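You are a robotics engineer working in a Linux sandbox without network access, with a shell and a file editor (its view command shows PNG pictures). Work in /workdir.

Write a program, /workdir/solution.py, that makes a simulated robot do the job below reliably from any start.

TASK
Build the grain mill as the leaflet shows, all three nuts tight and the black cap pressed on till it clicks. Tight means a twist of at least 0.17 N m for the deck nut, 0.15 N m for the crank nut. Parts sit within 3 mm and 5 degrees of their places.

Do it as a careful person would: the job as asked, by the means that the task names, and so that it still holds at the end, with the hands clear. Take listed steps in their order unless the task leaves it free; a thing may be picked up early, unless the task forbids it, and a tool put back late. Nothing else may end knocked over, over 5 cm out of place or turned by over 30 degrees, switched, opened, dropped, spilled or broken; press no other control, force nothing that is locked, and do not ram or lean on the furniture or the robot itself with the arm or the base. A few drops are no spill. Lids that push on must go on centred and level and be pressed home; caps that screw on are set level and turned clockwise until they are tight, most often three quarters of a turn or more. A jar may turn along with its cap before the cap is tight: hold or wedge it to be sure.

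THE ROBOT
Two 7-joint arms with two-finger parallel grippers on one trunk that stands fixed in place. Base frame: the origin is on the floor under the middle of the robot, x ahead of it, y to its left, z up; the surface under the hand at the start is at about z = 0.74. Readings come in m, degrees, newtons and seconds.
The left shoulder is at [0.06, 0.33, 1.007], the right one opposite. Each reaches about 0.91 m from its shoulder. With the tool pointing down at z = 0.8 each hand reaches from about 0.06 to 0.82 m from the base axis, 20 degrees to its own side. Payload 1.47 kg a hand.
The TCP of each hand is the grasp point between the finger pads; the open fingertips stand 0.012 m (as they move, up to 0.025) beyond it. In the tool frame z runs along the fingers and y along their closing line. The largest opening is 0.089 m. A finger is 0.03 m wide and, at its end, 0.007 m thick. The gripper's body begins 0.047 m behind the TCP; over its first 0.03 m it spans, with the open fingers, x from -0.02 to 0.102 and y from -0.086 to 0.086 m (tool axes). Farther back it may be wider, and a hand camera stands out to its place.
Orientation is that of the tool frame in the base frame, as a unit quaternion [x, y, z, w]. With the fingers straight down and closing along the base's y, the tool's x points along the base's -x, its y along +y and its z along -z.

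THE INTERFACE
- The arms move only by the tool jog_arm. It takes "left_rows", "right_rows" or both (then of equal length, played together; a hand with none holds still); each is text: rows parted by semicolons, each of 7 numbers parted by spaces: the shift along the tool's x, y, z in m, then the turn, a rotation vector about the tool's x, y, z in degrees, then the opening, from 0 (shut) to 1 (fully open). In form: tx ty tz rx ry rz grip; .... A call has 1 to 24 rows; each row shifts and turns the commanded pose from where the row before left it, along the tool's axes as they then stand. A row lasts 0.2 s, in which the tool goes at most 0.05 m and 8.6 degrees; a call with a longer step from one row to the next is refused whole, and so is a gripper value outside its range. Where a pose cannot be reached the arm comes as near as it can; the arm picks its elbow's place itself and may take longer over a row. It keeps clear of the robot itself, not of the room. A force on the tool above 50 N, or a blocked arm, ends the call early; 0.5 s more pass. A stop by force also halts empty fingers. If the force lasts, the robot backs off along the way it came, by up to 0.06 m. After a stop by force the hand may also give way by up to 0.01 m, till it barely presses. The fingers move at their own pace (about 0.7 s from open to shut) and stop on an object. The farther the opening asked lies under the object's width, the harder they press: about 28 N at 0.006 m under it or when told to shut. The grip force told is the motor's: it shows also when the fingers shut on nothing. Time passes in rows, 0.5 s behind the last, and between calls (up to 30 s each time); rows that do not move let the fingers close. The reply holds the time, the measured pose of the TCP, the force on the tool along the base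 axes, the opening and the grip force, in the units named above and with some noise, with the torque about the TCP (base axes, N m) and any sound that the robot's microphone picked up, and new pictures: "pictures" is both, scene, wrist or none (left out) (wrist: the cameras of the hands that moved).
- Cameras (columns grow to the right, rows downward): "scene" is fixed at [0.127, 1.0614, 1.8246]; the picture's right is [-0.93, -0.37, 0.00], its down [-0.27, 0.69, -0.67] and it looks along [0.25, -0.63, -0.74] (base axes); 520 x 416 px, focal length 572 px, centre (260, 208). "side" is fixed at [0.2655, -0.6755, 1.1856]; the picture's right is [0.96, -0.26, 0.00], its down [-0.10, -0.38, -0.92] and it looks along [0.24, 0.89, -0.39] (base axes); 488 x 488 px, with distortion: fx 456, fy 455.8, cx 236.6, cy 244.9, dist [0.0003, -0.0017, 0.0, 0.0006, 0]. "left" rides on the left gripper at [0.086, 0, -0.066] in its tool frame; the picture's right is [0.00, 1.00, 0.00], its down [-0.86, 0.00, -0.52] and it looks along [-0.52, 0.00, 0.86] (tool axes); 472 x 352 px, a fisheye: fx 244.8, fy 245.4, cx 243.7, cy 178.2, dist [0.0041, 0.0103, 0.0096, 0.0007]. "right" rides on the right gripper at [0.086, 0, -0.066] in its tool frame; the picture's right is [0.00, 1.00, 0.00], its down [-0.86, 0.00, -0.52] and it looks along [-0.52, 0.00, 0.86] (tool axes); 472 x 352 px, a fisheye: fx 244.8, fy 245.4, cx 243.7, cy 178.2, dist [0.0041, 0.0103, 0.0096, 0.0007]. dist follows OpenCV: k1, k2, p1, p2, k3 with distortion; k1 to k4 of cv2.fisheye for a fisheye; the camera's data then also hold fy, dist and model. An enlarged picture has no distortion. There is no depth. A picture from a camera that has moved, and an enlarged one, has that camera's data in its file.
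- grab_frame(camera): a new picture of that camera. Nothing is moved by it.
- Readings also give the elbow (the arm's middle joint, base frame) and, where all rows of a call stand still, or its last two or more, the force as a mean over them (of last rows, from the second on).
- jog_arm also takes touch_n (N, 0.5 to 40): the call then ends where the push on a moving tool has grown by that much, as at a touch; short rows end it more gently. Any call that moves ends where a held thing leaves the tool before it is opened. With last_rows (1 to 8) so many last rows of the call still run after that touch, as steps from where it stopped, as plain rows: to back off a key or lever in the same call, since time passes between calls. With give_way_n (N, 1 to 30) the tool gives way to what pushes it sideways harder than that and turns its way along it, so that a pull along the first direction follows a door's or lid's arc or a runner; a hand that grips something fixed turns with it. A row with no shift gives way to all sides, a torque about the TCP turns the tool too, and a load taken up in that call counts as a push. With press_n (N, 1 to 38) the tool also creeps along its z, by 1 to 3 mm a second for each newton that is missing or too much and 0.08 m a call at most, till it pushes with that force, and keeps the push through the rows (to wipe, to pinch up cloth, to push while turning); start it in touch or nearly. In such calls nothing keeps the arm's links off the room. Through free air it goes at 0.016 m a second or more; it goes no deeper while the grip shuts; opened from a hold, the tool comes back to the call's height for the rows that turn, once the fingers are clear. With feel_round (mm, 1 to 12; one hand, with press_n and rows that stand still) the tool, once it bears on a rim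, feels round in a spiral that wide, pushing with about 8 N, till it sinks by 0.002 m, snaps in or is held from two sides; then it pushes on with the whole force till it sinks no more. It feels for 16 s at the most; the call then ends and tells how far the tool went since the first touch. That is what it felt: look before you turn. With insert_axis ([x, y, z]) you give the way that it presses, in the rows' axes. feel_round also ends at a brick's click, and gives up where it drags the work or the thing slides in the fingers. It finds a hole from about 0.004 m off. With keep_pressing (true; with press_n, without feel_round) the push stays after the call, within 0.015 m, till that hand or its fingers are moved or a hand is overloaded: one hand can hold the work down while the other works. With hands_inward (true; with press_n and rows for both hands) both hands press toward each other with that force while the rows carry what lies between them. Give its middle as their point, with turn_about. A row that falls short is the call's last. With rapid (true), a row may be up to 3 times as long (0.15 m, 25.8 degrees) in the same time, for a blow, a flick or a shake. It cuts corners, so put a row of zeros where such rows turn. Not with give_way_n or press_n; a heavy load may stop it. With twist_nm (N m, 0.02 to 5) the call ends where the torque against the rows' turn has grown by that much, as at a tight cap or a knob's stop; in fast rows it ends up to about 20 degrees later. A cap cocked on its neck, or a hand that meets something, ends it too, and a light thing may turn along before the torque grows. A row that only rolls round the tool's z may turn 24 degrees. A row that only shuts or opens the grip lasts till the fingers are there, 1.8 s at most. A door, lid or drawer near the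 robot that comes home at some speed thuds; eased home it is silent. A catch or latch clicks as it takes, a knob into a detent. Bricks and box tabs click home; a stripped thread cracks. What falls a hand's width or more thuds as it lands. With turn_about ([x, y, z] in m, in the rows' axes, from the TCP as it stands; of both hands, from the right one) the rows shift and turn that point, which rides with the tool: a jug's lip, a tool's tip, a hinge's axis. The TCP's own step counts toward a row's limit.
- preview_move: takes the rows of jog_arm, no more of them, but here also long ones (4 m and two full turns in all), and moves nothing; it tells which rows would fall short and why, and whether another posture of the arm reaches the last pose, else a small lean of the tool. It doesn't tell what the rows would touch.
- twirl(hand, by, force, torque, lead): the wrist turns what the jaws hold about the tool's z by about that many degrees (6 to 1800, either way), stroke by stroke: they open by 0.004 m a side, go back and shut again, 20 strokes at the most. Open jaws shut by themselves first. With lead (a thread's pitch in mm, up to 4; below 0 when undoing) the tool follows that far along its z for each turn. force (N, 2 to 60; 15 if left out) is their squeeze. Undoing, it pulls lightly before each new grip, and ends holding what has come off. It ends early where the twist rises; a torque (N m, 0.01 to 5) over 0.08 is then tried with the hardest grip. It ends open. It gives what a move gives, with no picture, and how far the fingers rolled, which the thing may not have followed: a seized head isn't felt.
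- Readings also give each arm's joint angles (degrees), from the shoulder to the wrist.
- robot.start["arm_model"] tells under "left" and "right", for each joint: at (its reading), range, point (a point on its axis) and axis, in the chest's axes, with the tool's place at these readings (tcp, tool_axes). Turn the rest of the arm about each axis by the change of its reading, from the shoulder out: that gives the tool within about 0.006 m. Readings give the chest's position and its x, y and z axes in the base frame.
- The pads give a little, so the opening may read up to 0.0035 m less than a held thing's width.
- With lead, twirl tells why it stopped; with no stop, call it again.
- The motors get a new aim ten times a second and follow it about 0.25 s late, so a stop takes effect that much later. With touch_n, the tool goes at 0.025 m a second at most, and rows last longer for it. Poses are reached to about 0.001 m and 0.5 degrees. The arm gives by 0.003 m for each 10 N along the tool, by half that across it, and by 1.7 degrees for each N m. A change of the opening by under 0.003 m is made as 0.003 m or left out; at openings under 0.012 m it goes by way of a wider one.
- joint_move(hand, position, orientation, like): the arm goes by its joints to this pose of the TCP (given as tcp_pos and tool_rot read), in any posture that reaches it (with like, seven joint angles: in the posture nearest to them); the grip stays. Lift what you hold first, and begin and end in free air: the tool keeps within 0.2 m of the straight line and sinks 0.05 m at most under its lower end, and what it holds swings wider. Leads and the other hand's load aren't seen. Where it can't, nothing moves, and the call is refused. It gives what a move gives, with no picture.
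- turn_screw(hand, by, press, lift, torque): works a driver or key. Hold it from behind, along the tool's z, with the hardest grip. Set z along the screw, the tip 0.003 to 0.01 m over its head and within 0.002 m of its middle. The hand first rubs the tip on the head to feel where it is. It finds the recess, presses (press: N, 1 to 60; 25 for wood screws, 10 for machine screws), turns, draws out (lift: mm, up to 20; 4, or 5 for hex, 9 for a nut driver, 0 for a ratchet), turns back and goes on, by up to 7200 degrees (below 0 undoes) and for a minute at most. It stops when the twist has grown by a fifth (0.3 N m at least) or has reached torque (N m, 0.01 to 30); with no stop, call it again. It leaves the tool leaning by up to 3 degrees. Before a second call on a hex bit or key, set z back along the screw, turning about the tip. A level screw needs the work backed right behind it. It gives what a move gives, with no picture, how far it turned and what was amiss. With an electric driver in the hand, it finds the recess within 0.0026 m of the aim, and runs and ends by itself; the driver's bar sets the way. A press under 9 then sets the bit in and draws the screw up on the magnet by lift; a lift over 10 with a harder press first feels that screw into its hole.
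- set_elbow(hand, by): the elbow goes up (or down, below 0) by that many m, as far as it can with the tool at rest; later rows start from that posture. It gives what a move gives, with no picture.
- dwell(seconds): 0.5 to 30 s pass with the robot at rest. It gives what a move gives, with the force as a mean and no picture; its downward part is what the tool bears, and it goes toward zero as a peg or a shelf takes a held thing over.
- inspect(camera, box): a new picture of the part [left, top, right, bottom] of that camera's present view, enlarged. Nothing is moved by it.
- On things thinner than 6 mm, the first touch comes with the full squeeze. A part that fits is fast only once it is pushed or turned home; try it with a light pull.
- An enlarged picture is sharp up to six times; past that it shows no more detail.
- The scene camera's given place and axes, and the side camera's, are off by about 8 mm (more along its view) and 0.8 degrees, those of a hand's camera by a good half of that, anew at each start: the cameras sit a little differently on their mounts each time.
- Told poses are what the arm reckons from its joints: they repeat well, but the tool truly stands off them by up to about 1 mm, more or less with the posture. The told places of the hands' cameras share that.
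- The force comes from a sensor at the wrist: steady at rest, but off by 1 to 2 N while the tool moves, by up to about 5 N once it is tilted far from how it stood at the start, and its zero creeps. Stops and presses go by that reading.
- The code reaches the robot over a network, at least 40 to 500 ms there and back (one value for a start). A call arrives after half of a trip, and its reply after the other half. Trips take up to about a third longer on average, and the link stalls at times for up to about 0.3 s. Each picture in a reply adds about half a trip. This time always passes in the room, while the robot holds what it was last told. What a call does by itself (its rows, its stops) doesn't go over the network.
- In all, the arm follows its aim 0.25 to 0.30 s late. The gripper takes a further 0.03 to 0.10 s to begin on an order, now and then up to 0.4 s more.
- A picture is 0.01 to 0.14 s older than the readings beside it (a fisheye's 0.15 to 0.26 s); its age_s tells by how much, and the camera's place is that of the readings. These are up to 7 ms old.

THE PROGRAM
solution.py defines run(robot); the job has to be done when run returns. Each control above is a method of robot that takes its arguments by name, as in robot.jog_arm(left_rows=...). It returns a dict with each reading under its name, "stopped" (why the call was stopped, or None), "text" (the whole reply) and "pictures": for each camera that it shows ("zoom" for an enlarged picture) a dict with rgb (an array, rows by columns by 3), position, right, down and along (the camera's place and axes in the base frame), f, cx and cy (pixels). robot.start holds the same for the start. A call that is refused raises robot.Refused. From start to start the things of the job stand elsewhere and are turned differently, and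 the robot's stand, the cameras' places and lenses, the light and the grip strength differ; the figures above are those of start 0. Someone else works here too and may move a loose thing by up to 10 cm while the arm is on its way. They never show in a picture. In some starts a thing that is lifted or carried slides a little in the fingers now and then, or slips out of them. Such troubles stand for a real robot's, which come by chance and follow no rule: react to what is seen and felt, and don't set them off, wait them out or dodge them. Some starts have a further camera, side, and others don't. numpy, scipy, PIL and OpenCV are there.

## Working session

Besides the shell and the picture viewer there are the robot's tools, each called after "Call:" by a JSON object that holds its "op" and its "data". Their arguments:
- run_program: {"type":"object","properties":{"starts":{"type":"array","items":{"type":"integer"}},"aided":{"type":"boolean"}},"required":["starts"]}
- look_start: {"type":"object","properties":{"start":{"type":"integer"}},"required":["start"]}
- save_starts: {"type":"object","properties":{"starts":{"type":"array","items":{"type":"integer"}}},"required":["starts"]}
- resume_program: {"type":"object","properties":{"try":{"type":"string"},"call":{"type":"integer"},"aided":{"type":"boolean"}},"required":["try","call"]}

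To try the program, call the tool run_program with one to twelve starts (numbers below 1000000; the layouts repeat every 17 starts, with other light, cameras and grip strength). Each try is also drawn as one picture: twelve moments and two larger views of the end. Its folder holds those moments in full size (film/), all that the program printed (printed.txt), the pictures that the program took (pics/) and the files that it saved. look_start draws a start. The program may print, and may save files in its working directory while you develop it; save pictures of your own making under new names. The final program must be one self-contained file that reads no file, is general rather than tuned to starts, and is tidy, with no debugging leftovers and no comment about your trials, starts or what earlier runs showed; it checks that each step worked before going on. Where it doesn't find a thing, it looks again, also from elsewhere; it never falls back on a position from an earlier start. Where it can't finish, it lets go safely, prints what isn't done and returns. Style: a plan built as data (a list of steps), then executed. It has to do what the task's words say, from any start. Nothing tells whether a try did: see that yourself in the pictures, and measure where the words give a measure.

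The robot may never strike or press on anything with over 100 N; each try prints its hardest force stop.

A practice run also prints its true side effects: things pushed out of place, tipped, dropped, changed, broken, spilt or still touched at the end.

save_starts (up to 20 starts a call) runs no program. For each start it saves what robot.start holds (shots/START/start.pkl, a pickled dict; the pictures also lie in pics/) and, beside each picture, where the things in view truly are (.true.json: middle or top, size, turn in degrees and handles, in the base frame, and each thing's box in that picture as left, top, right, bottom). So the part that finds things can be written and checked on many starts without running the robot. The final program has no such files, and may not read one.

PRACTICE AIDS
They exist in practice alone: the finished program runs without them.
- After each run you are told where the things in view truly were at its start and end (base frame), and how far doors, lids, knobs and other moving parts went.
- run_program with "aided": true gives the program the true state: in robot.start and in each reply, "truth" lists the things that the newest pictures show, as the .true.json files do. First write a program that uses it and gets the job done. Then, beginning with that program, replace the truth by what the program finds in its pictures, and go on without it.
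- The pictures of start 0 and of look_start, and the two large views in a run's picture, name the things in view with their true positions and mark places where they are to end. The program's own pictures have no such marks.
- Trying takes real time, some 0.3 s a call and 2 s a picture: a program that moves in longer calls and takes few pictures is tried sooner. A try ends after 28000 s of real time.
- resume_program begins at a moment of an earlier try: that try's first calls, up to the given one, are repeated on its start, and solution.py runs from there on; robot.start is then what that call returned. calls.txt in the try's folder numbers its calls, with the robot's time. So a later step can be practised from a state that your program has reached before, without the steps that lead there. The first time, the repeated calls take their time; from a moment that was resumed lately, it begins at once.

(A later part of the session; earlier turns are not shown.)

```bash
cd /workdir && wc -l src/*.py && ls runs | tail -15
```

```text
   246 src/a_geometry.py
   108 src/b_parts.py
   247 src/c_vision.py
   188 src/d_find.py
   222 src/e_arm.py
   147 src/f_plan.py
   240 src/g_bench.py
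   546 src/h_work.py
   221 src/i_finish.py
    48 src/j_run.py
  2213 total
047_start13
048_start1
048_start11
048_start14
048_start19
048_start20
048_start21
048_start22
048_start23
048_start25
048_start26
048_start27
048_start7
049_start26
050_start26
```

```bash
cd /workdir && cat src/a_geometry.py src/b_parts.py
```

```text
import copy
import functools
import itertools
import math
from collections.abc import Callable
from dataclasses import dataclass, field, replace

import cv2
import numpy as np
from scipy.optimize import linear_sum_assignment
from scipy.spatial.transform import Rotation

# ----------------------------------------------------------------------------
# Poses (4 x 4 matrices) and solid shapes
# ----------------------------------------------------------------------------

UP = np.array([0.0, 0.0, 1.0])


def frame(position=(0, 0, 0), turn=(0, 0, 0)):
    """The pose with this position and this rotation vector (degrees)."""
    pose = np.eye(4)
    pose[:3, :3] = cv2.Rodrigues(np.radians(np.asarray(turn, float)))[0]
    pose[:3, 3] = position
    return pose


def shift(x=0.0, y=0.0, z=0.0):
    return frame((x, y, z))


def spin(x=0.0, y=0.0, z=0.0):
    return frame(turn=(x, y, z))


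def moved(pose, by):
    """The pose shifted along the base axes."""
    return frame(by) @ pose


def raised(pose, height):
    return moved(pose, UP * height)


def turned(pose, point, turn):
    """The pose turned about a point by a rotation vector, both in base axes."""
    return frame(point, turn) @ moved(pose, -point)


def inverse(pose):
    out = np.eye(4)
    out[:3, :3] = pose[:3, :3].T
    out[:3, 3] = -pose[:3, :3].T @ pose[:3, 3]
    return out


def apply(pose, points):
    return np.asarray(points, float) @ pose[:3, :3].T + pose[:3, 3]


def rotation_vector(pose):
    return Rotation.from_matrix(pose[:3, :3]).as_rotvec(degrees=True)


def squared(pose):
    """The pose without the rounding errors of its axes."""
    return frame(pose[:3, 3], rotation_vector(pose))


def heading(pose):
    return math.degrees(math.atan2(-pose[0, 1], pose[1, 1]))


def tilt(pose):
    return math.degrees(math.acos(np.clip(pose[2, 2], -1, 1)))


def levelled(pose):
    return frame(pose[:3, 3], (0, 0, heading(pose)))


def wrap(angle, period=360.0):
    return (angle + period / 2) % period - period / 2


def norm(vectors):
    return np.sqrt(np.sum(np.square(vectors), axis=-1))


def unit(vectors):
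    return vectors / np.maximum(norm(vectors), 1e-9)[..., None]


def samples(count):
    """Evenly spread fractions between 0 and 1."""
    count = max(int(count), 1)
    return (np.arange(count) + 0.5) / count


class Box:
    """An axis-parallel box; each side is a range, or a half width about 0."""

    def __init__(self, x, y, z):
        spans = np.array([(-s, s) if np.isscalar(s) else sorted(s) for s in (x, y, z)], float)
        self.low, self.high = spans.T

    def distance(self, points):
        over = np.abs(points - (self.low + self.high) / 2) - (self.high - self.low) / 2
        return np.maximum(np.maximum(over[..., 0], over[..., 1]), over[..., 2])

    def creases(self, pitch):
        for axis in range(3):
            along = np.eye(3)[axis]
            length = self.high[axis] - self.low[axis]
            for corner in itertools.product(*zip(self.low, self.high)):
                if corner[axis] == self.low[axis]:
                    points = corner + np.outer(samples(length / pitch + 0.137) * length, along)
                    yield points, np.tile(along, (len(points), 1))

    def outlines(self, eye, pitch):
        return ()


class Cone:
    """A cylinder or cut cone along z, from radius r0 at z0 to radius r1 at z1."""

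    def __init__(self, z0, z1, r0, r1=None, x=0.0, y=0.0):
        self.z0, self.z1, self.r0, self.r1 = z0, z1, r0, r0 if r1 is None else r1
        self.x, self.y = x, y
        self.slope = (self.r1 - r0) / (z1 - z0)
        wide = max(r0, self.r1)
        self.low, self.high = np.array([x - wide, y - wide, z0]), np.array([x + wide, y + wide, z1])

    def radius(self, z):
        return self.r0 + self.slope * (z - self.z0)

    def distance(self, points):
        z = points[..., 2]
        out = np.hypot(points[..., 0] - self.x, points[..., 1] - self.y) - self.radius(z)
        return np.maximum(out / math.hypot(1, self.slope), np.maximum(self.z0 - z, z - self.z1))

    def creases(self, pitch):
        for z, r in ((self.z0, self.r0), (self.z1, self.r1)):
            angle = 2 * np.pi * samples(max(32, 2 * np.pi * r / pitch))
            cos, sin, zero = np.cos(angle), np.sin(angle), np.zeros(len(angle))
            yield np.stack([self.x + r * cos, self.y + r * sin, z + zero], 1), np.stack([-sin, cos, zero], 1)

    def outlines(self, eye, pitch):
        """The two lines along which the mantle turns away from the eye."""
        away = math.hypot(eye[0] - self.x, eye[1] - self.y)
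        if abs(self.radius(eye[2])) >= away:
            return
        z = self.z0 + (self.z1 - self.z0) * samples((self.z1 - self.z0) / pitch + 0.137)
        for side in (-1, 1):
            angle = math.atan2(eye[1] - self.y, eye[0] - self.x) + side * math.acos(self.radius(eye[2]) / away)
            cos, sin = math.cos(angle), math.sin(angle)
            points = np.stack([self.x + self.radius(z) * cos, self.y + self.radius(z) * sin, z], 1)
            yield points, np.tile(unit(np.array([self.slope * cos, self.slope * sin, 1])), (len(z), 1))


def lathe(*profile, x=0.0, y=0.0):
    """The cones of a turned profile, given as (z, radius) from the bottom up."""
    return [Cone(z0, z1, r0, r1, x, y) for (z0, r0), (z1, r1) in zip(profile, profile[1:]) if z1 > z0]


def bore(z0, z1, radius, chamfer=0.0, x=0.0, y=0.0):
    """A round hole right through, with a chamfer at both mouths."""
    mouth = radius + chamfer
    return [Cone(z0 - 9, z1 + 9, radius, radius, x, y),
            *lathe((z0, mouth), (z0 + chamfer, radius), (z1 - chamfer, radius), (z1, mouth), x=x, y=y)]


def square_hole(z0, z1, half):
    return [Box(half, half, (z0 - 9, z1 + 9)), Box(half, half, (z0, z1))]


class Shape:
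    """Solids less hollows, plus inserts that stand in the hollows, less holes through it all."""

    def __init__(self, solids, hollows=(), inserts=(), holes=(), pitch=1.5):
        self.solids, self.hollows, self.inserts, self.holes = map(list, (solids, hollows, inserts, holes))
        self.pitch = pitch
        self.low = np.min([s.low for s in self.solids + self.inserts], 0)
        self.high = np.max([s.high for s in self.solids + self.inserts], 0)
        self.middle = (self.low + self.high) / 2
        self.radius = float(norm(self.high - self.middle))
        self.corners = np.array(list(itertools.product(*zip(self.low, self.high))))
        self.crease_points, self.crease_tangents = self._real_creases()
        self.sparse = self.crease_points[np.unique(np.round(self.crease_points / 3), axis=0, return_index=True)[1]]

    def distance(self, points, reach=10.0):
        """Roughly the signed distance to the surface; right up to reach."""
        out = np.full(points.shape[:-1], float(reach))
        near = np.all((points > self.low - reach) & (points < self.high + reach), -1)
        if near.any():
            close = points[near]
            value = np.min([s.distance(close) for s in self.solids], 0)
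            for hollow in self.hollows:
                value = np.maximum(value, -hollow.distance(close))
            for insert in self.inserts:
                value = np.minimum(value, insert.distance(close))
            for hole in self.holes:
                value = np.maximum(value, -hole.distance(close))
            out[near] = np.minimum(value, reach)
        return out

    def outward(self, points):
        """The direction out of the surface at these points of it."""
        steps = 0.2 * np.eye(3)
        return unit(self.distance(points[:, None] + steps) - self.distance(points[:, None] - steps))

    def _real_creases(self):
        """The pieces' edges, without those that are buried or lie in a flat face."""
        pieces = self.solids + self.hollows + self.inserts + self.holes
        lines = [line for piece in pieces for line in piece.creases(self.pitch)]
        points, tangents = (np.concatenate(part) for part in zip(*lines))
        first = np.unique(np.round(points * 4), axis=0, return_index=True)[1]
        points, tangents = points[first], tangents[first]
        across = unit(np.cross(tangents, [0.31, 0.53, 0.79]))
        angle = 2 * np.pi * samples(24)[:, None, None]
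        ring = points + 0.25 * (np.cos(angle) * across + np.sin(angle) * np.cross(tangents, across))
        filled = np.sum(self.distance(ring) < 1e-6, 0)
        keep = (filled > 1) & (filled < 23) & (np.abs(filled - 12) > 1)
        return points[keep], tangents[keep]

    def edges(self, eye):
        """Points and tangents of all creases, and of the outlines as seen from the eye."""
        lines = [(self.crease_points, self.crease_tangents)]
        for solid in self.solids + self.inserts:
            for points, tangents in solid.outlines(eye, self.pitch):
                on_surface = np.abs(self.distance(points)) < 0.1
                lines.append((points[on_surface], tangents[on_surface]))
        return tuple(np.concatenate(part) for part in zip(*lines))


def clearance(body, others, reach=12.0):
    """The least gap between a body and others, all given as (shape, pose); reach at the most."""
    shape, pose = body
    least = reach
    for other, other_pose in others:
        between = inverse(pose) @ other_pose
        box = apply(between, other.corners)
        if np.all(box.min(0) < shape.high + reach) and np.all(box.max(0) > shape.low - reach):
            least = min(least, shape.distance(apply(between, other.sparse), reach).min(),
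                        other.distance(apply(inverse(between), shape.sparse), reach).min())
    return least


# ----------------------------------------------------------------------------
# The kit and the gripper, in millimetres. A part's origin is in its underside.
# ----------------------------------------------------------------------------

def base_shape():
    """Plate, grooved posts and studs; the drawer's side is -y."""
    z = (17, 93)
    solids = [Box(74.7, 74.7, (0, 17))]
    for s in (-1, 1):
        inner, groove, outer = (38.1 * s, 43.6 * s), (43.6 * s, 52.5 * s), (52.5 * s, 58 * s)
        solids += [Box(inner, (-58, -38.1), z), Box(groove, (-58, -43.6), z), Box(outer, (-58, -38.1), z),
                   Box(inner, (38.1, 43.6), z), Box(outer, (38.1, 43.6), z),
                   Box((43.6 * s, 58 * s), (43.6, 52.5), z), Box((38.1 * s, 58 * s), (52.5, 58), z),
                   *lathe((93, 3), (116, 3), (117, 2), x=48 * s, y=48 * s)]
    return Shape(solids, pitch=2.0)


def panel_boxes(notched, y=0.0, z=0.0):
    faces = (y - 3.9, y + 3.9)
    if not notched:
        return [Box(42.8, faces, (z, z + 73.8))]
    return [Box(8.55, faces, (z, z + 38.4))] + [Box((8.55 * s, 42.8 * s), faces, (z, z + 73.8)) for s in (-1, 1)]


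def bridge_shape():
    solids = [Cone(0, 19.9, 11)]
    for s in (-1, 1):
        solids += [Box((8.5 * s, 43.3 * s), 10.55, (0, 11.5)), Box((43.3 * s, 51.7 * s), 7.55, (3.9, 11.5))]
    return Shape(solids, [Cone(2, 29, 4.3), Cone(18.9, 19.9, 4.3, 5.3)], pitch=1.2)


def hopper_shape():
    return Shape(lathe((0, 20), (7.2, 20), (36.2, 47), (44, 47)),
                 lathe((0, 17.2), (7.2, 17.2), (36.2, 43.5), (44, 43.5))
                 + [Cone(-20, 70, 17.1), Cone(22, 70, 30), Cone(31, 70, 38.2), Cone(36.3, 70, 43.4)],
                 [Cone(36, 44, 13.5)] + [Box((12 * s, 45 * s), 4, (39, 44)) for s in (-1, 1)], bore(36, 44, 9.35, 1.0))


def nut_shape(height, radius):
    return Shape([Cone(0, height, radius), Cone(1.2, height - 1.2, radius + 0.3)], bore(0, height, 3.4, 0.65), pitch=0.7)


SHAPES = {
    'base': base_shape(),
    'plain panel': Shape(panel_boxes(False)),
    'notched panel': Shape(panel_boxes(True)),
    'drawer': Shape([Box(36.5, (-41, -33.3), (0, 71.8)), Box(36, (-33.3, 56.7), (0, 29.4)), Box(5, (-56.3, -41), (19, 29))],
                    [Box(31.2, (-33.3, 52), (3.7, 29.4)), Box(31.2, (-33.3, 52), (3.7, 40))]),
    'bridge': bridge_shape(),
    'spindle': Shape([Cone(0, 18, 4), Cone(18, 21, 8), Box(3.88, 3.88, (21, 109.5)),
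                      *lathe((109.5, 2.9), (121, 2.9), (122, 2))], pitch=1.0),
    'gap ring': Shape([Cone(0, 7, 10.5)], bore(0, 7, 6.08, 0.7), pitch=0.7),
    'cone burr': Shape([Cone(0, 21, 17.5, 11.05)], square_hole(0, 21, 4.45), pitch=0.7),
    'deck': Shape([Box(60.1, 60.1, (0, 12))], bore(0, 12, 24.4) + bore(0, 12, 3.55, x=48, y=48) + bore(0, 12, 3.55, x=-48, y=-48)),
    'ring burr': Shape(lathe((0, 23.45), (18, 23.45), (18, 29), (27, 29)),
                       lathe((-9, 18.8), (0, 18.8), (12, 16.8), (18, 16.8), (18, 21), (26, 21), (27, 22), (36, 22))
                       + [Cone(-20, 50, 16.7), Cone(18.1, 50, 20.9)],
                       pitch=1.0),
    'deck nut': nut_shape(12, 10.95),
    'hopper': hopper_shape(),
    'sleeve': Shape([Cone(0, 50, 8.95)], bore(0, 50, 6.03, 0.7), pitch=0.8),
    'crank': Shape([Cone(0, 12, 11.2), Box((9, 66), 5.85, (1.8, 9.8)), Cone(0, 12, 8.9, x=72.3),
                    *lathe((12, 3.47), (51.3, 3.47), (52, 2.8), x=72.3)], square_hole(0, 12, 4.45), pitch=1.0),
    'crank nut': nut_shape(11, 12.45),
    'crank grip': Shape(lathe((0, 9), (8, 12.5), (22, 12.5), (30, 9)), bore(0, 30, 3.8, 0.8), pitch=0.8),
    'cap': Shape(lathe((0, 8), (11, 8), (14, 5)), pitch=0.6),
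    'rack': Shape([Box(34.8, (y0, y1), (0, 19.2)) for y0, y1 in ((-52, -40.5), (-31.5, -4.5), (4.5, 31.5), (40.5, 52))]
                  + [Box(34.8, 52, (0, 6))]),
    'stand': Shape([Cone(0, 20, 24)], [Cone(5, 29, 4.4)], pitch=1.0),
}
RACK_LOADS = {'full rack': (-36, 0, 36), 'rack with two': (-36, 36), 'rack with one': (36,)}     # the plain panel is at 0
SHAPES.update({name: Shape(SHAPES['rack'].solids + [box for y in slots for box in panel_boxes(y != 0, y, 6)], pitch=2.5)
               for name, slots in RACK_LOADS.items()})

FULL_OPENING = 89.0
PAD_HALF_WIDTH = 16.0


def finger_reach(opening):
    """How far the fingertips stand beyond the TCP: they swing on 55 mm links."""
    return math.sqrt(55 ** 2 - (35.5 - (FULL_OPENING - opening) / 2) ** 2) - 29.7


@functools.lru_cache(maxsize=None)
def finger_shape(opening):
    tip, face = finger_reach(opening), opening / 2
    solids = [Box(26, 51, (-80, -46))]
    for s in (-1, 1):
        def across(y0, y1):
            return (face + y0) * s, (face + y1) * s
        solids += [Box(PAD_HALF_WIDTH, across(0, 6.8), (tip - 41.5, tip)),
                   Box(9.5, across(6.8, 12.3), (tip - 41.5, tip - 7.5)),
                   Box(14, across(2.5, 19), (tip - 62, tip - 41.5)),
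                   Box(11, across(19, 33), (tip - 72, tip - 47)),
                   Box(8, (45 * s, (62 + 0.3 * opening) * s), (tip - 100, tip - 57)),
                   Box(15, (12 * s, (face + 14) * s), (-52, tip - 56))]
    return Shape(solids, pitch=3.0)


HAND_BODY = Shape([Box(32, 49, (-115, -80)), Box(39, 44, (-160, -115)), Box(50, 50, (-270, -160)),
                   Box((-57, -32), 17, (-124, -81)), Box((74, 110), 14, (-94, -58)),
                   Box((55, 84), 7, (-113, -82)), Box((32, 55), 7, (-132, -102))], pitch=4.0)


def hand_bodies(tool, opening):
    return [(finger_shape(round(opening)), tool), (HAND_BODY, tool)]
```

```bash
cd /workdir && cat src/c_vision.py src/d_find.py
```

```text
# ----------------------------------------------------------------------------
# Pictures, and fitting a shape's edges to them
# ----------------------------------------------------------------------------

SWELL = 0.15    # how much fatter or thinner a thing may look all round
RAY_STEPS = np.concatenate([np.arange(0.6, 6, 0.9), np.arange(6, 40, 2.0), np.arange(40, 150, 3.5)])


def told_pose(picture):
    pose = frame(1000 * np.asarray(picture['position']))
    pose[:3, :3] = Rotation.from_matrix(np.stack([picture[axis] for axis in ('right', 'down', 'along')], 1)).as_matrix()
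    return pose


class View:
    """An enlarged picture of a hand camera."""

    def __init__(self, picture, tool, mount, opening):
        self.tool, self.pose, self.opening = tool, tool @ mount, opening
        self.focal = float(picture['f'])
        self.centre = np.array([picture['cx'], picture['cy']], float) - 0.5
        self.rgb = picture['rgb']
        self.size = np.array(self.rgb.shape[1::-1])
        tones = cv2.GaussianBlur(np.sqrt(self.rgb.astype(np.float32) + 6), (0, 0), 1.0)
        self.slopes = [cv2.Sobel(tones, cv2.CV_32F, *order, scale=1 / 8) for order in ((1, 0), (0, 1))]
        self.noise = max(float(np.percentile(norm(self.slopes[0][::3, ::3]), 35)), 0.006)
        self._edge_maps = {}

    def pixels(self, in_camera):
        return in_camera[..., :2] / np.maximum(in_camera[..., 2:], 1.0) * self.focal + self.centre

    def project(self, points):
        return self.pixels(apply(inverse(self.pose), points))

    def shows(self, pixels, border=2):
        return np.all((pixels > border) & (pixels < self.size - 1 - border), -1)

    def on_level(self, pixels, z):
        """Where the rays through these pixels meet the level z."""
        flat = (np.asarray(pixels, float) - self.centre) / self.focal
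        rays = np.concatenate([flat, np.ones(flat.shape[:-1] + (1,))], -1) @ self.pose[:3, :3].T
        return self.pose[:3, 3] + rays * ((z - self.pose[2, 3]) / np.minimum(rays[..., 2:], -1e-3))

    def strength(self, pixels, normals):
        """How sharply the picture changes along the normals, in units of its noise; pixels are n x m x 2."""
        x, y = np.ascontiguousarray(np.moveaxis(pixels, -1, 0), np.float32)
        gx, gy = (cv2.remap(slope, x, y, cv2.INTER_LINEAR) for slope in self.slopes)
        nx, ny = normals[:, 0, None, None], normals[:, 1, None, None]
        return np.maximum(norm(gx * nx + gy * ny) - 0.5 * norm(gx * ny - gy * nx), 0) / self.noise

    def edge_maps(self, slack):
        """For eight directions of the normal, how clear an edge lies within so many pixels (0 to 1)."""
        if not self._edge_maps:
            angle = np.pi * np.arange(8) / 8
            gx, gy = self.slopes
            maps = []
            for nx, ny in zip(np.cos(angle).astype(np.float32), np.sin(angle).astype(np.float32)):
                power = np.maximum(norm(gx * nx + gy * ny) - 0.5 * norm(gx * ny - gy * nx), 0) / self.noise
                power = np.maximum(power - cv2.blur(power, (9, 9)) * 0.7 - 1, 0)
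                maps.append(power / (power + 4))
            self._edge_maps[0] = np.array(maps)
        if slack not in self._edge_maps:
            disc = cv2.getStructuringElement(cv2.MORPH_ELLIPSE, (2 * slack + 1,) * 2)
            self._edge_maps[slack] = np.array([cv2.GaussianBlur(cv2.dilate(m, disc), (0, 0), 0.3 + slack / 2)
                                               for m in self._edge_maps[0]])
        return self._edge_maps[slack]

    def scale(self, point):
        """Millimetres a pixel at that point."""
        return float(apply(inverse(self.pose), point)[2]) / self.focal

    def edges_across(self, pixels, normals, reach):
        """Offsets and weights of the picture's edges along each normal."""
        offsets = np.arange(-math.ceil(reach) - 2, math.ceil(reach) + 3, dtype=float)
        power = self.strength(pixels[:, None] + offsets[None, :, None] * normals[:, None], normals)
        before, here, after = power[:, :-2], power[:, 1:-1], power[:, 2:]
        peak = (here >= before) & (here > after) & (here > 2.5)
        where = offsets[1:-1] + np.where(peak, 0.5 * (after - before) / np.maximum(2 * here - before - after, 1e-6), 0)
        rival = cv2.dilate(here, np.ones((1, 9), np.uint8))
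        return where, peak * here ** 2 / (here ** 2 + 0.5 * rival ** 2 + 40) * 1.5


def hidden(points, eye, bodies):
    """Which points cannot be seen from the eye for the bodies, given as (shape, pose)."""
    rays = unit(eye - points)
    out = np.zeros(len(points), bool)
    for shape, pose in bodies:
        local = inverse(pose)
        start, along = apply(local, points), rays @ local[:3, :3].T
        with np.errstate(divide='ignore', invalid='ignore'):
            sides = np.stack([(shape.low - start) / along, (shape.high - start) / along])
        enter, leave = np.maximum(np.nanmax(sides.min(0), 1), 0), np.nanmin(sides.max(0), 1)
        test = np.flatnonzero((leave > enter + 0.3) & (enter < norm(eye - points) - 25) & ~out)
        if len(test):
            steps = enter[test, None] + RAY_STEPS[RAY_STEPS < (leave - enter)[test].max() + 1]
            probes = start[test, None] + steps[..., None] * along[test, None]
            out[test] = np.any(shape.distance(probes, 0.01) < -0.05, 1)
    return out


def visible_edges(shape, pose, view, bodies=(), most=1400):
    """Edge points and tangents (in the shape's frame) that the view can see, and the length that each stands for."""
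    eye = view.pose[:3, 3]
    points, tangents = shape.edges(apply(inverse(pose), eye))
    keep = np.flatnonzero(view.shows(view.project(apply(pose, points))))
    length = shape.pitch * max(len(keep) / most, 1)
    keep = np.random.default_rng(0).permutation(keep)[:most]
    bodies = [(shape, pose), (finger_shape(round(view.opening)), view.tool), *bodies]
    keep = keep[~hidden(apply(pose, points[keep]), eye, bodies)]
    return points[keep], tangents[keep], length


def edge_pixels(view, pose, points, tangents):
    """Pixels and unit normals of a shape's edge points."""
    pixels = view.project(apply(pose, points))
    along = unit(view.project(apply(pose, points + 0.2 * tangents)) - pixels)
    return pixels, np.stack([-along[:, 1], along[:, 0]], 1)


def directions_of(normals):
    """Which of eight directions each normal has, and weights that keep the commonest ones from outvoting the rest."""
    direction = np.round(np.arctan2(normals[:, 1], normals[:, 0]) / np.pi * 8).astype(int) % 8
    alike = np.mean((normals @ normals.T) ** 2 > 0.75, 1)
    return direction, 1 / np.maximum(alike, 0.15)


def nudged(pose, change):
    """The pose shifted by change[:3] and turned about its own origin by change[3:], both in base axes."""
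    out = frame(turn=change[3:]) @ pose
    out[:3, 3] = pose[:3, 3] + change[:3]
    return out


def change_between(pose, other):
    return np.concatenate([other[:3, 3] - pose[:3, 3], rotation_vector(other @ inverse(pose))])


def belief(spread, axes=np.eye(4), pivot=(0, 0, 0)):
    """The information matrix of a pose known to these spreads of shift and turn, along these axes.

    The pivot is the point, from the pose's origin, that the spreads of shift hold for."""
    lever = np.eye(6)
    lever[:3, 3:] = np.radians(np.cross(np.eye(3), pivot)).T
    to_axes = np.kron(np.eye(2), axes[:3, :3].T) @ lever
    return to_axes.T @ np.diag(1 / np.square(spread)) @ to_axes


def grid(radius, step, axes=np.eye(4)[:3, :2]):
    """Shifts that cover a disc in the plane of two axes."""
    line = np.arange(-math.floor(radius / step), math.floor(radius / step) + 1) * step
    flat = np.stack(np.meshgrid(line, line), -1).reshape(-1, 2)
    return flat[norm(flat) <= radius] @ axes.T


def best_shift(shape, pose, view, shifts, slack, bodies=()):
    """The shifted pose whose edges lie best on the picture's, and how well (0 to 1)."""
    points, tangents, _ = visible_edges(shape, pose, view, bodies, most=400)
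    if len(points) < 12:
        return pose, 0.0
    _, normals = edge_pixels(view, pose, points, tangents)
    direction, votes = directions_of(normals)
    pixels = np.clip(np.round(view.project(apply(pose, points) + shifts[:, None])).astype(int), 0, view.size - 1)
    scores = np.average(view.edge_maps(slack)[direction, pixels[..., 1], pixels[..., 0]], 1, votes)
    return moved(pose, shifts[np.argmax(scores)]), float(scores.max())


@dataclass
class Fit:
    pose: np.ndarray
    information: np.ndarray
    support: float
    length: float


def fit_edges(shape, pose, view, prior, bodies=(), widths=(4, 3, 2, 1.5, 1, 1), anchor=None):
    """Moves the shape till its edges lie on the picture's. The prior draws it toward the anchor pose.

    Light and blur make a thing look a little fatter or thinner all round; that is kept from telling on its pose."""
    anchor = pose if anchor is None else anchor
    information, support, seen_from = np.zeros((6, 6)), np.zeros(1), None
    for width in widths:
        if seen_from is None or norm(apply(pose, shape.corners) - seen_from).max() > 1.0:
            seen_from = apply(pose, shape.corners)
            points, tangents, length = visible_edges(shape, pose, view, bodies)
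            outward = shape.outward(points)
        if len(points) < 12:
            return Fit(pose, information, 0.0, 0.0)
        pixels, normals = edge_pixels(view, pose, points, tangents)
        offsets, weights = view.edges_across(pixels, normals, 3 * width + 1)
        scale = view.scale(apply(pose, shape.middle))
        weights = weights * np.exp(-0.5 * (offsets / math.hypot(width, 0.08 / scale)) ** 2)
        mass = weights.sum(1)
        misses, support = (weights * offsets).sum(1) / np.maximum(mass, 1e-9), mass / (mass + 0.3)
        placed = apply(pose, points)
        depth = apply(inverse(view.pose), placed)[:, 2:]
        lens = np.column_stack([normals * view.focal, -np.sum(normals * (pixels - view.centre), 1)])
        push = lens / depth @ view.pose[:3, :3].T
        slopes = np.hstack([push, np.radians(np.cross(placed - pose[:3, 3], push))])
        trust = support * length / 8 / (0.4 ** 2 + (0.1 / scale) ** 2)
        swell = np.sum(push * (outward @ pose[:3, :3].T), 1)
        weighted = slopes.T * trust
        weighted -= np.outer(weighted @ swell, swell * trust) / (swell ** 2 @ trust + 1 / SWELL ** 2)
        information = weighted @ slopes
        pull = weighted @ misses + prior @ change_between(pose, anchor)
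        pose = nudged(pose, np.linalg.solve(information + prior, pull))
    return Fit(pose, information, float(np.average(support, weights=directions_of(normals)[1])), len(points) * length)


def find_near(shape, guesses, view, prior, bodies, reach, axes, heights):
    """The best fit near one of the guessed poses: within reach along two axes, and at one of these heights.

    Where the picture leaves the choice open, the first guess and the first height win."""
    scale = view.scale(apply(guesses[0], shape.middle))
    slack = int(np.clip(round(0.6 / scale), 1, 5))
    shifts = grid(reach, slack * scale, axes)

    def best_at(height):
        tries = [(raised(guess, height), *best_shift(shape, raised(guess, height), view, shifts, slack, bodies)) for guess in guesses]
        return max(tries, key=lambda entry: entry[2] + 0.015 * (entry is tries[0]))

    anchors, starts, scores = zip(*map(best_at, heights))
    peaks = sorted((i for i, score in enumerate(scores) if score == max(scores[max(i - 2, 0):i + 3])), key=lambda i: -scores[i])
    widths = (1.5 * slack + 1,) * 3 + (slack + 0.5, 2, 1.5, 1, 1)
    fits = {i: fit_edges(shape, starts[i], view, prior, bodies, widths, anchors[i]) for i in {0, *peaks[:2]}}
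    return fits[max(fits, key=lambda i: fits[i].support + 0.02 * (i == 0))]


def solve_mount(views, fits, pose):
    """The error in the camera's mount and a thing's pose, from fits of that thing in views from several sides."""
    priors = np.concatenate([[4.0] * 3, [0.5] * 3, [30, 30, 0.5, 0.1, 0.1, 10]])
    arm_scatter = np.diag(np.square([0.35] * 3 + [0.06] * 3))
    unknowns = np.zeros(12)

    def misses(values):
        error, placed = frame(values[:3], values[3:6]), nudged(pose, values[6:])
        return [change_between(fit.pose, view.pose @ inverse(view.pose @ error) @ placed) for view, fit in zip(views, fits)]

    weights = [np.linalg.inv(np.linalg.inv(fit.information + 1e-6 * np.eye(6)) + arm_scatter) for fit in fits]
    for _ in range(3):
        here = np.array(misses(unknowns))
        slopes = np.stack([(misses(unknowns + 0.01 * axis) - here) / 0.01 for axis in np.eye(12)], -1)
        matrix = np.diag(priors ** -2.0) + sum(s.T @ w @ s for s, w in zip(slopes, weights))
        pull = unknowns / priors ** 2 + sum(s.T @ w @ m for s, w, m in zip(slopes, weights, here))
        unknowns -= np.linalg.solve(matrix, pull)
    return frame(unknowns[:3], unknowns[3:6]), nudged(pose, unknowns[6:])


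# ----------------------------------------------------------------------------
# Finding things on the table
# ----------------------------------------------------------------------------

TABLE = 740.0

# Brightness, redness and blueness as log ratios to the table's: means, then spreads.
PAINTS = {
    'table': ((-0.1, 0.0, 0.0), (0.3, 0.02, 0.022)),
    'light wood': ((-0.45, 0.31, -0.19), (0.35, 0.04, 0.04)),
    'dark wood': ((-1.05, 0.35, -0.09), (0.35, 0.06, 0.07)),
    'green': ((-0.75, -0.13, 0.04), (0.25, 0.045, 0.04)),
    'steel': ((-0.1, 0.1, 0.14), (0.4, 0.035, 0.04)),
    'iron': ((-0.7, 0.05, 0.13), (0.3, 0.04, 0.06)),
    'black': ((-1.3, 0.06, 0.14), (0.3, 0.06, 0.07)),
    'brass': ((-0.35, 0.26, -0.58), (0.5, 0.1, 0.14)),
    'copper': ((-1.1, 0.8, -0.47), (0.4, 0.16, 0.16)),
    'red': ((-0.9, 0.8, 0.05), (0.3, 0.2, 0.06)),
}

# Each thing's paint, and the least turn about its axis that leaves its look the same (0: round).
LOOKS = {
    'base': ('green', 360), 'drawer': ('dark wood', 360),
    'full rack': ('light wood', 180), 'rack with two': ('light wood', 180), 'rack with one': ('light wood', 360),
    'bridge': ('steel', 180), 'stand': ('dark wood', 0), 'gap ring': ('red', 0), 'cone burr': ('iron', 90),
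    'deck': ('light wood', 180), 'ring burr': ('iron', 0), 'deck nut': ('brass', 0), 'hopper': ('copper', 180),
    'sleeve': ('brass', 0), 'crank': ('green', 360), 'crank nut': ('steel', 0), 'crank grip': ('dark wood', 0),
    'cap': ('black', 0), 'plain panel': ('light wood', 180), 'notched panel': ('light wood', 180), 'spindle': ('steel', 90),
}

HOLDERS = {'plain panel': 'rack', 'notched panel': 'rack', 'spindle': 'stand'}
STOCK = {kind: 2 if kind == 'deck nut' else 1 for kind in LOOKS
         if kind not in ('base', 'rack with two', 'rack with one', *HOLDERS)}
MADE_OF = {name: [('rack', (0, 0, 0))] + [('notched panel' if y else 'plain panel', (0, y, 6)) for y in slots]
           for name, slots in RACK_LOADS.items()}
MADE_OF['stand'] = [('stand', (0, 0, 0)), ('spindle', (0, 0, 5))]

# Spreads of shift and turn for a thing that stands flat on the table, and for one that may lie on something.
STANDING, PROPPED = (8, 8, 0.5, 0.1, 0.1, 6), (8, 8, 8, 6, 6, 5)


def paint_masks(view):
    """For each paint, which pixels may show it."""
    logs = np.log(cv2.GaussianBlur(view.rgb.astype(np.float32), (0, 0), 0.9) + 8)
    tints = np.stack([logs[..., 1], logs[..., 0] - logs[..., 1], logs[..., 2] - logs[..., 1]], -1)
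    some = tints[::4, ::4].reshape(-1, 3)
    green = some[(some[:, 1] < -0.03) & (some[:, 2] < 0.05) & (some[:, 0] > np.percentile(some[:, 0], 30))]
    tints -= np.median(green if len(green) else some, 0)
    off = {name: norm((tints - np.float32(mean)) / np.float32(spread)) for name, (mean, spread) in PAINTS.items()}
    return {name: (far < 3.2) & (far <= off['table']) for name, far in off.items()}


def blobs(mask, least, most):
    """The pixels of each patch of the mask whose area lies between these."""
    mask = cv2.morphologyEx(mask.astype(np.uint8), cv2.MORPH_OPEN, np.ones((2, 2), np.uint8))
    count, labels, stats, _ = cv2.connectedComponentsWithStats(cv2.morphologyEx(mask, cv2.MORPH_CLOSE, np.ones((3, 3))))
    return [np.argwhere(labels == i)[:, ::-1] for i in range(1, count) if least <= stats[i, cv2.CC_STAT_AREA] <= most]


def square_headings(view, blob):
    """The two headings, short of a quarter turn, along or across which most of a patch's edges run."""
    near = np.zeros(view.size[::-1], np.uint8)
    near[blob[:, 1], blob[:, 0]] = 1
    rows, columns = np.nonzero(cv2.dilate(near, np.ones((5, 5))))
    gx, gy = (slope[rows, columns] for slope in view.slopes)
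    xx, xy, yy = np.sum(gx * gx, 1), np.sum(gx * gy, 1), np.sum(gy * gy, 1)
    across = 0.5 * np.arctan2(2 * xy, xx - yy)
    pixels = np.stack([columns, rows], 1)
    run = view.on_level(pixels + np.stack([-np.sin(across), np.cos(across)], 1), TABLE) - view.on_level(pixels, TABLE)
    votes = np.bincount(np.round(np.degrees(np.arctan2(run[:, 1], run[:, 0]))).astype(int) % 90, np.sqrt(xx + yy), 90)
    votes = sum(np.roll(votes, step) * (3 - abs(step)) for step in range(-2, 3))
    first = int(np.argmax(votes))
    return first, int(np.argmax(votes * (np.abs(wrap(np.arange(90) - first, 90)) > 8)))


def match(shape, pose, view, bodies=()):
    """How well the shape's edges lie on the picture's (0 to 1)."""
    return best_shift(shape, pose, view, np.zeros((1, 3)), 1, bodies)[1]


def patch_of(view, pixels):
    """The convex patch round these pixels, as a mask."""
    hull = cv2.convexHull(np.round(pixels).astype(np.int32))
    return cv2.fillConvexPoly(np.zeros(view.size[::-1], np.uint8), hull, 1)


def bare_share(patch, masks):
    """How much of a band round the patch is bare table."""
    band = cv2.dilate(patch, np.ones((11, 11))) > cv2.dilate(patch, np.ones((5, 5)))
    return masks['table'][band].mean() if band.any() else 0.0


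@dataclass
class Sighting:
    kind: str
    pose: np.ndarray
    score: float


def resting(shape, tipped=0.0, side=0.0):
    """The pose in which the shape rests on the level z = 0 with its middle over the origin, after it has been turned
    about its axis by the side and then tipped."""
    pose = spin(y=tipped) @ spin(z=side) @ frame(-shape.middle)
    return raised(pose, -apply(pose, shape.crease_points)[:, 2].min())


def is_slab(kind, pose):
    """Whether the thing is broad and flat as it lies, and so may be propped up by something under it."""
    return kind == 'deck' or 'panel' in kind and tilt(pose) > 45


def sightings(kind, view, masks, tipped=0.0, side=0.0):
    """Each place where the view seems to show this kind of thing on the table, tipped in this way."""
    shape, (paint, period) = SHAPES[kind], LOOKS[kind]
    rest = resting(shape, tipped, side)
    scale = view.scale(view.on_level(view.centre, TABLE))
    extent = np.ptp(apply(rest, shape.sparse), axis=0) / scale
    footprint = extent[0] * extent[1]
    slack = 1 + int(shape.radius / scale > 30) + int(shape.radius / scale > 70)
    prior = belief(PROPPED if is_slab(kind, rest) else STANDING)
    found = []
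    for blob in blobs(masks[paint], 0.15 * footprint, 2.5 * footprint + extent[0] * extent[2]):
        x, y, _ = view.on_level(blob.mean(0), TABLE + apply(rest, shape.middle)[2])
        if not view.shows(blob.mean(0), 0.4 * shape.radius / scale) or bare_share(patch_of(view, blob), masks) < 0.15:
            continue
        turns = [first + quarter for first in square_headings(view, blob) for quarter in range(0, 360 if tipped % 180 else period, 90)]
        turns += range(0, 360, 12) if tipped % 180 else []
        shifts = grid(5 + 0.4 * shape.radius, slack * scale)
        tries = [best_shift(shape, frame((x, y, TABLE), (0, 0, turn)) @ rest, view, shifts, slack) for turn in turns or [0]]
        for pose, score in sorted(tries, key=lambda entry: -entry[1])[:4]:
            if score > 0.35:
                pose = fit_edges(shape, pose, view, prior, widths=(slack + 1,) * 2 * slack + (1.5, 1, 1)).pose
                outline = view.project(apply(pose, shape.sparse))
                patch = patch_of(view, outline)
                painted = masks[paint][patch > 0].mean() if patch.any() else 0.0
                score = match(shape, pose, view) * math.sqrt(painted * view.shows(outline).mean()) * bare_share(patch, masks)
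                found.append(Sighting(kind, pose, score))
    return found


def masks_without(view, bodies):
    """The paint masks as if these bodies were bare table."""
    known = np.zeros(view.size[::-1], bool)
    for shape, pose in bodies:
        known |= cv2.dilate(patch_of(view, view.project(apply(pose, shape.sparse))), np.ones((3, 3))) > 0
    return {paint: mask | known if paint == 'table' else mask & ~known for paint, mask in paint_masks(view).items()}


def best_together(seen, wanted, worth):
    """Settles look-alikes: one sighting a spot, of the kinds wanted, with the most worth in all. The best come first in seen."""
    spots = {}
    for sighting in seen:
        middle = apply(sighting.pose, SHAPES[sighting.kind].middle)[:2]
        spot = next((spot for spot in spots if norm(middle - spot) < 12), tuple(middle))
        spots.setdefault(spot, {}).setdefault(sighting.kind, sighting)
    table = [[spot.get(kind) for spot in spots.values()] for kind, count in wanted.items() for _ in range(count)]
    pairs = linear_sum_assignment([[worth(entry) ** 2 if entry else 0 for entry in row] for row in table], maximize=True)
    return [table[row][column] for row, column in zip(*pairs) if table[row][column]]


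def above_table(shape, pose):
    """The pose, raised if the shape would reach into the table."""
    return raised(pose, max(TABLE - apply(pose, shape.sparse)[:, 2].min(), 0))


def overlap(one, other):
    """Whether two things, given as (shape, pose), cannot both be there."""
    def depth(body, intruder):
        points = apply(inverse(body[1]) @ intruder[1], intruder[0].sparse)
        return -min(solid.distance(points).min() for solid in body[0].solids)

    gap = norm((apply(one[1], one[0].middle) - apply(other[1], other[0].middle))[:2])
    return gap < 10 or max(depth(one, other), depth(other, one)) > 2.5


def leaflets(view, masks):
    """A slab, as (shape, pose), for each leaflet in view. They lean back from a foot that faces the robot."""
    scale = view.scale(view.on_level(view.centre, TABLE))
    within_reach = view.on_level(np.indices(view.size).T, TABLE)[..., 0] < 920
    slabs = []
    for blob in blobs(masks['steel'] & within_reach, 4000 / scale ** 2, np.inf):
        x, y, _ = view.on_level(blob, TABLE).T
        foot = np.percentile(x, 0.5)
        sides = np.percentile(y[x < foot + 25], (0.5, 99.5)) + (-10, 10)
        slabs.append((Shape([Box((0, 60), sides, (0, 290))], pitch=12), frame((foot, 0, TABLE), (0, 25, 0))))
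    return slabs
```

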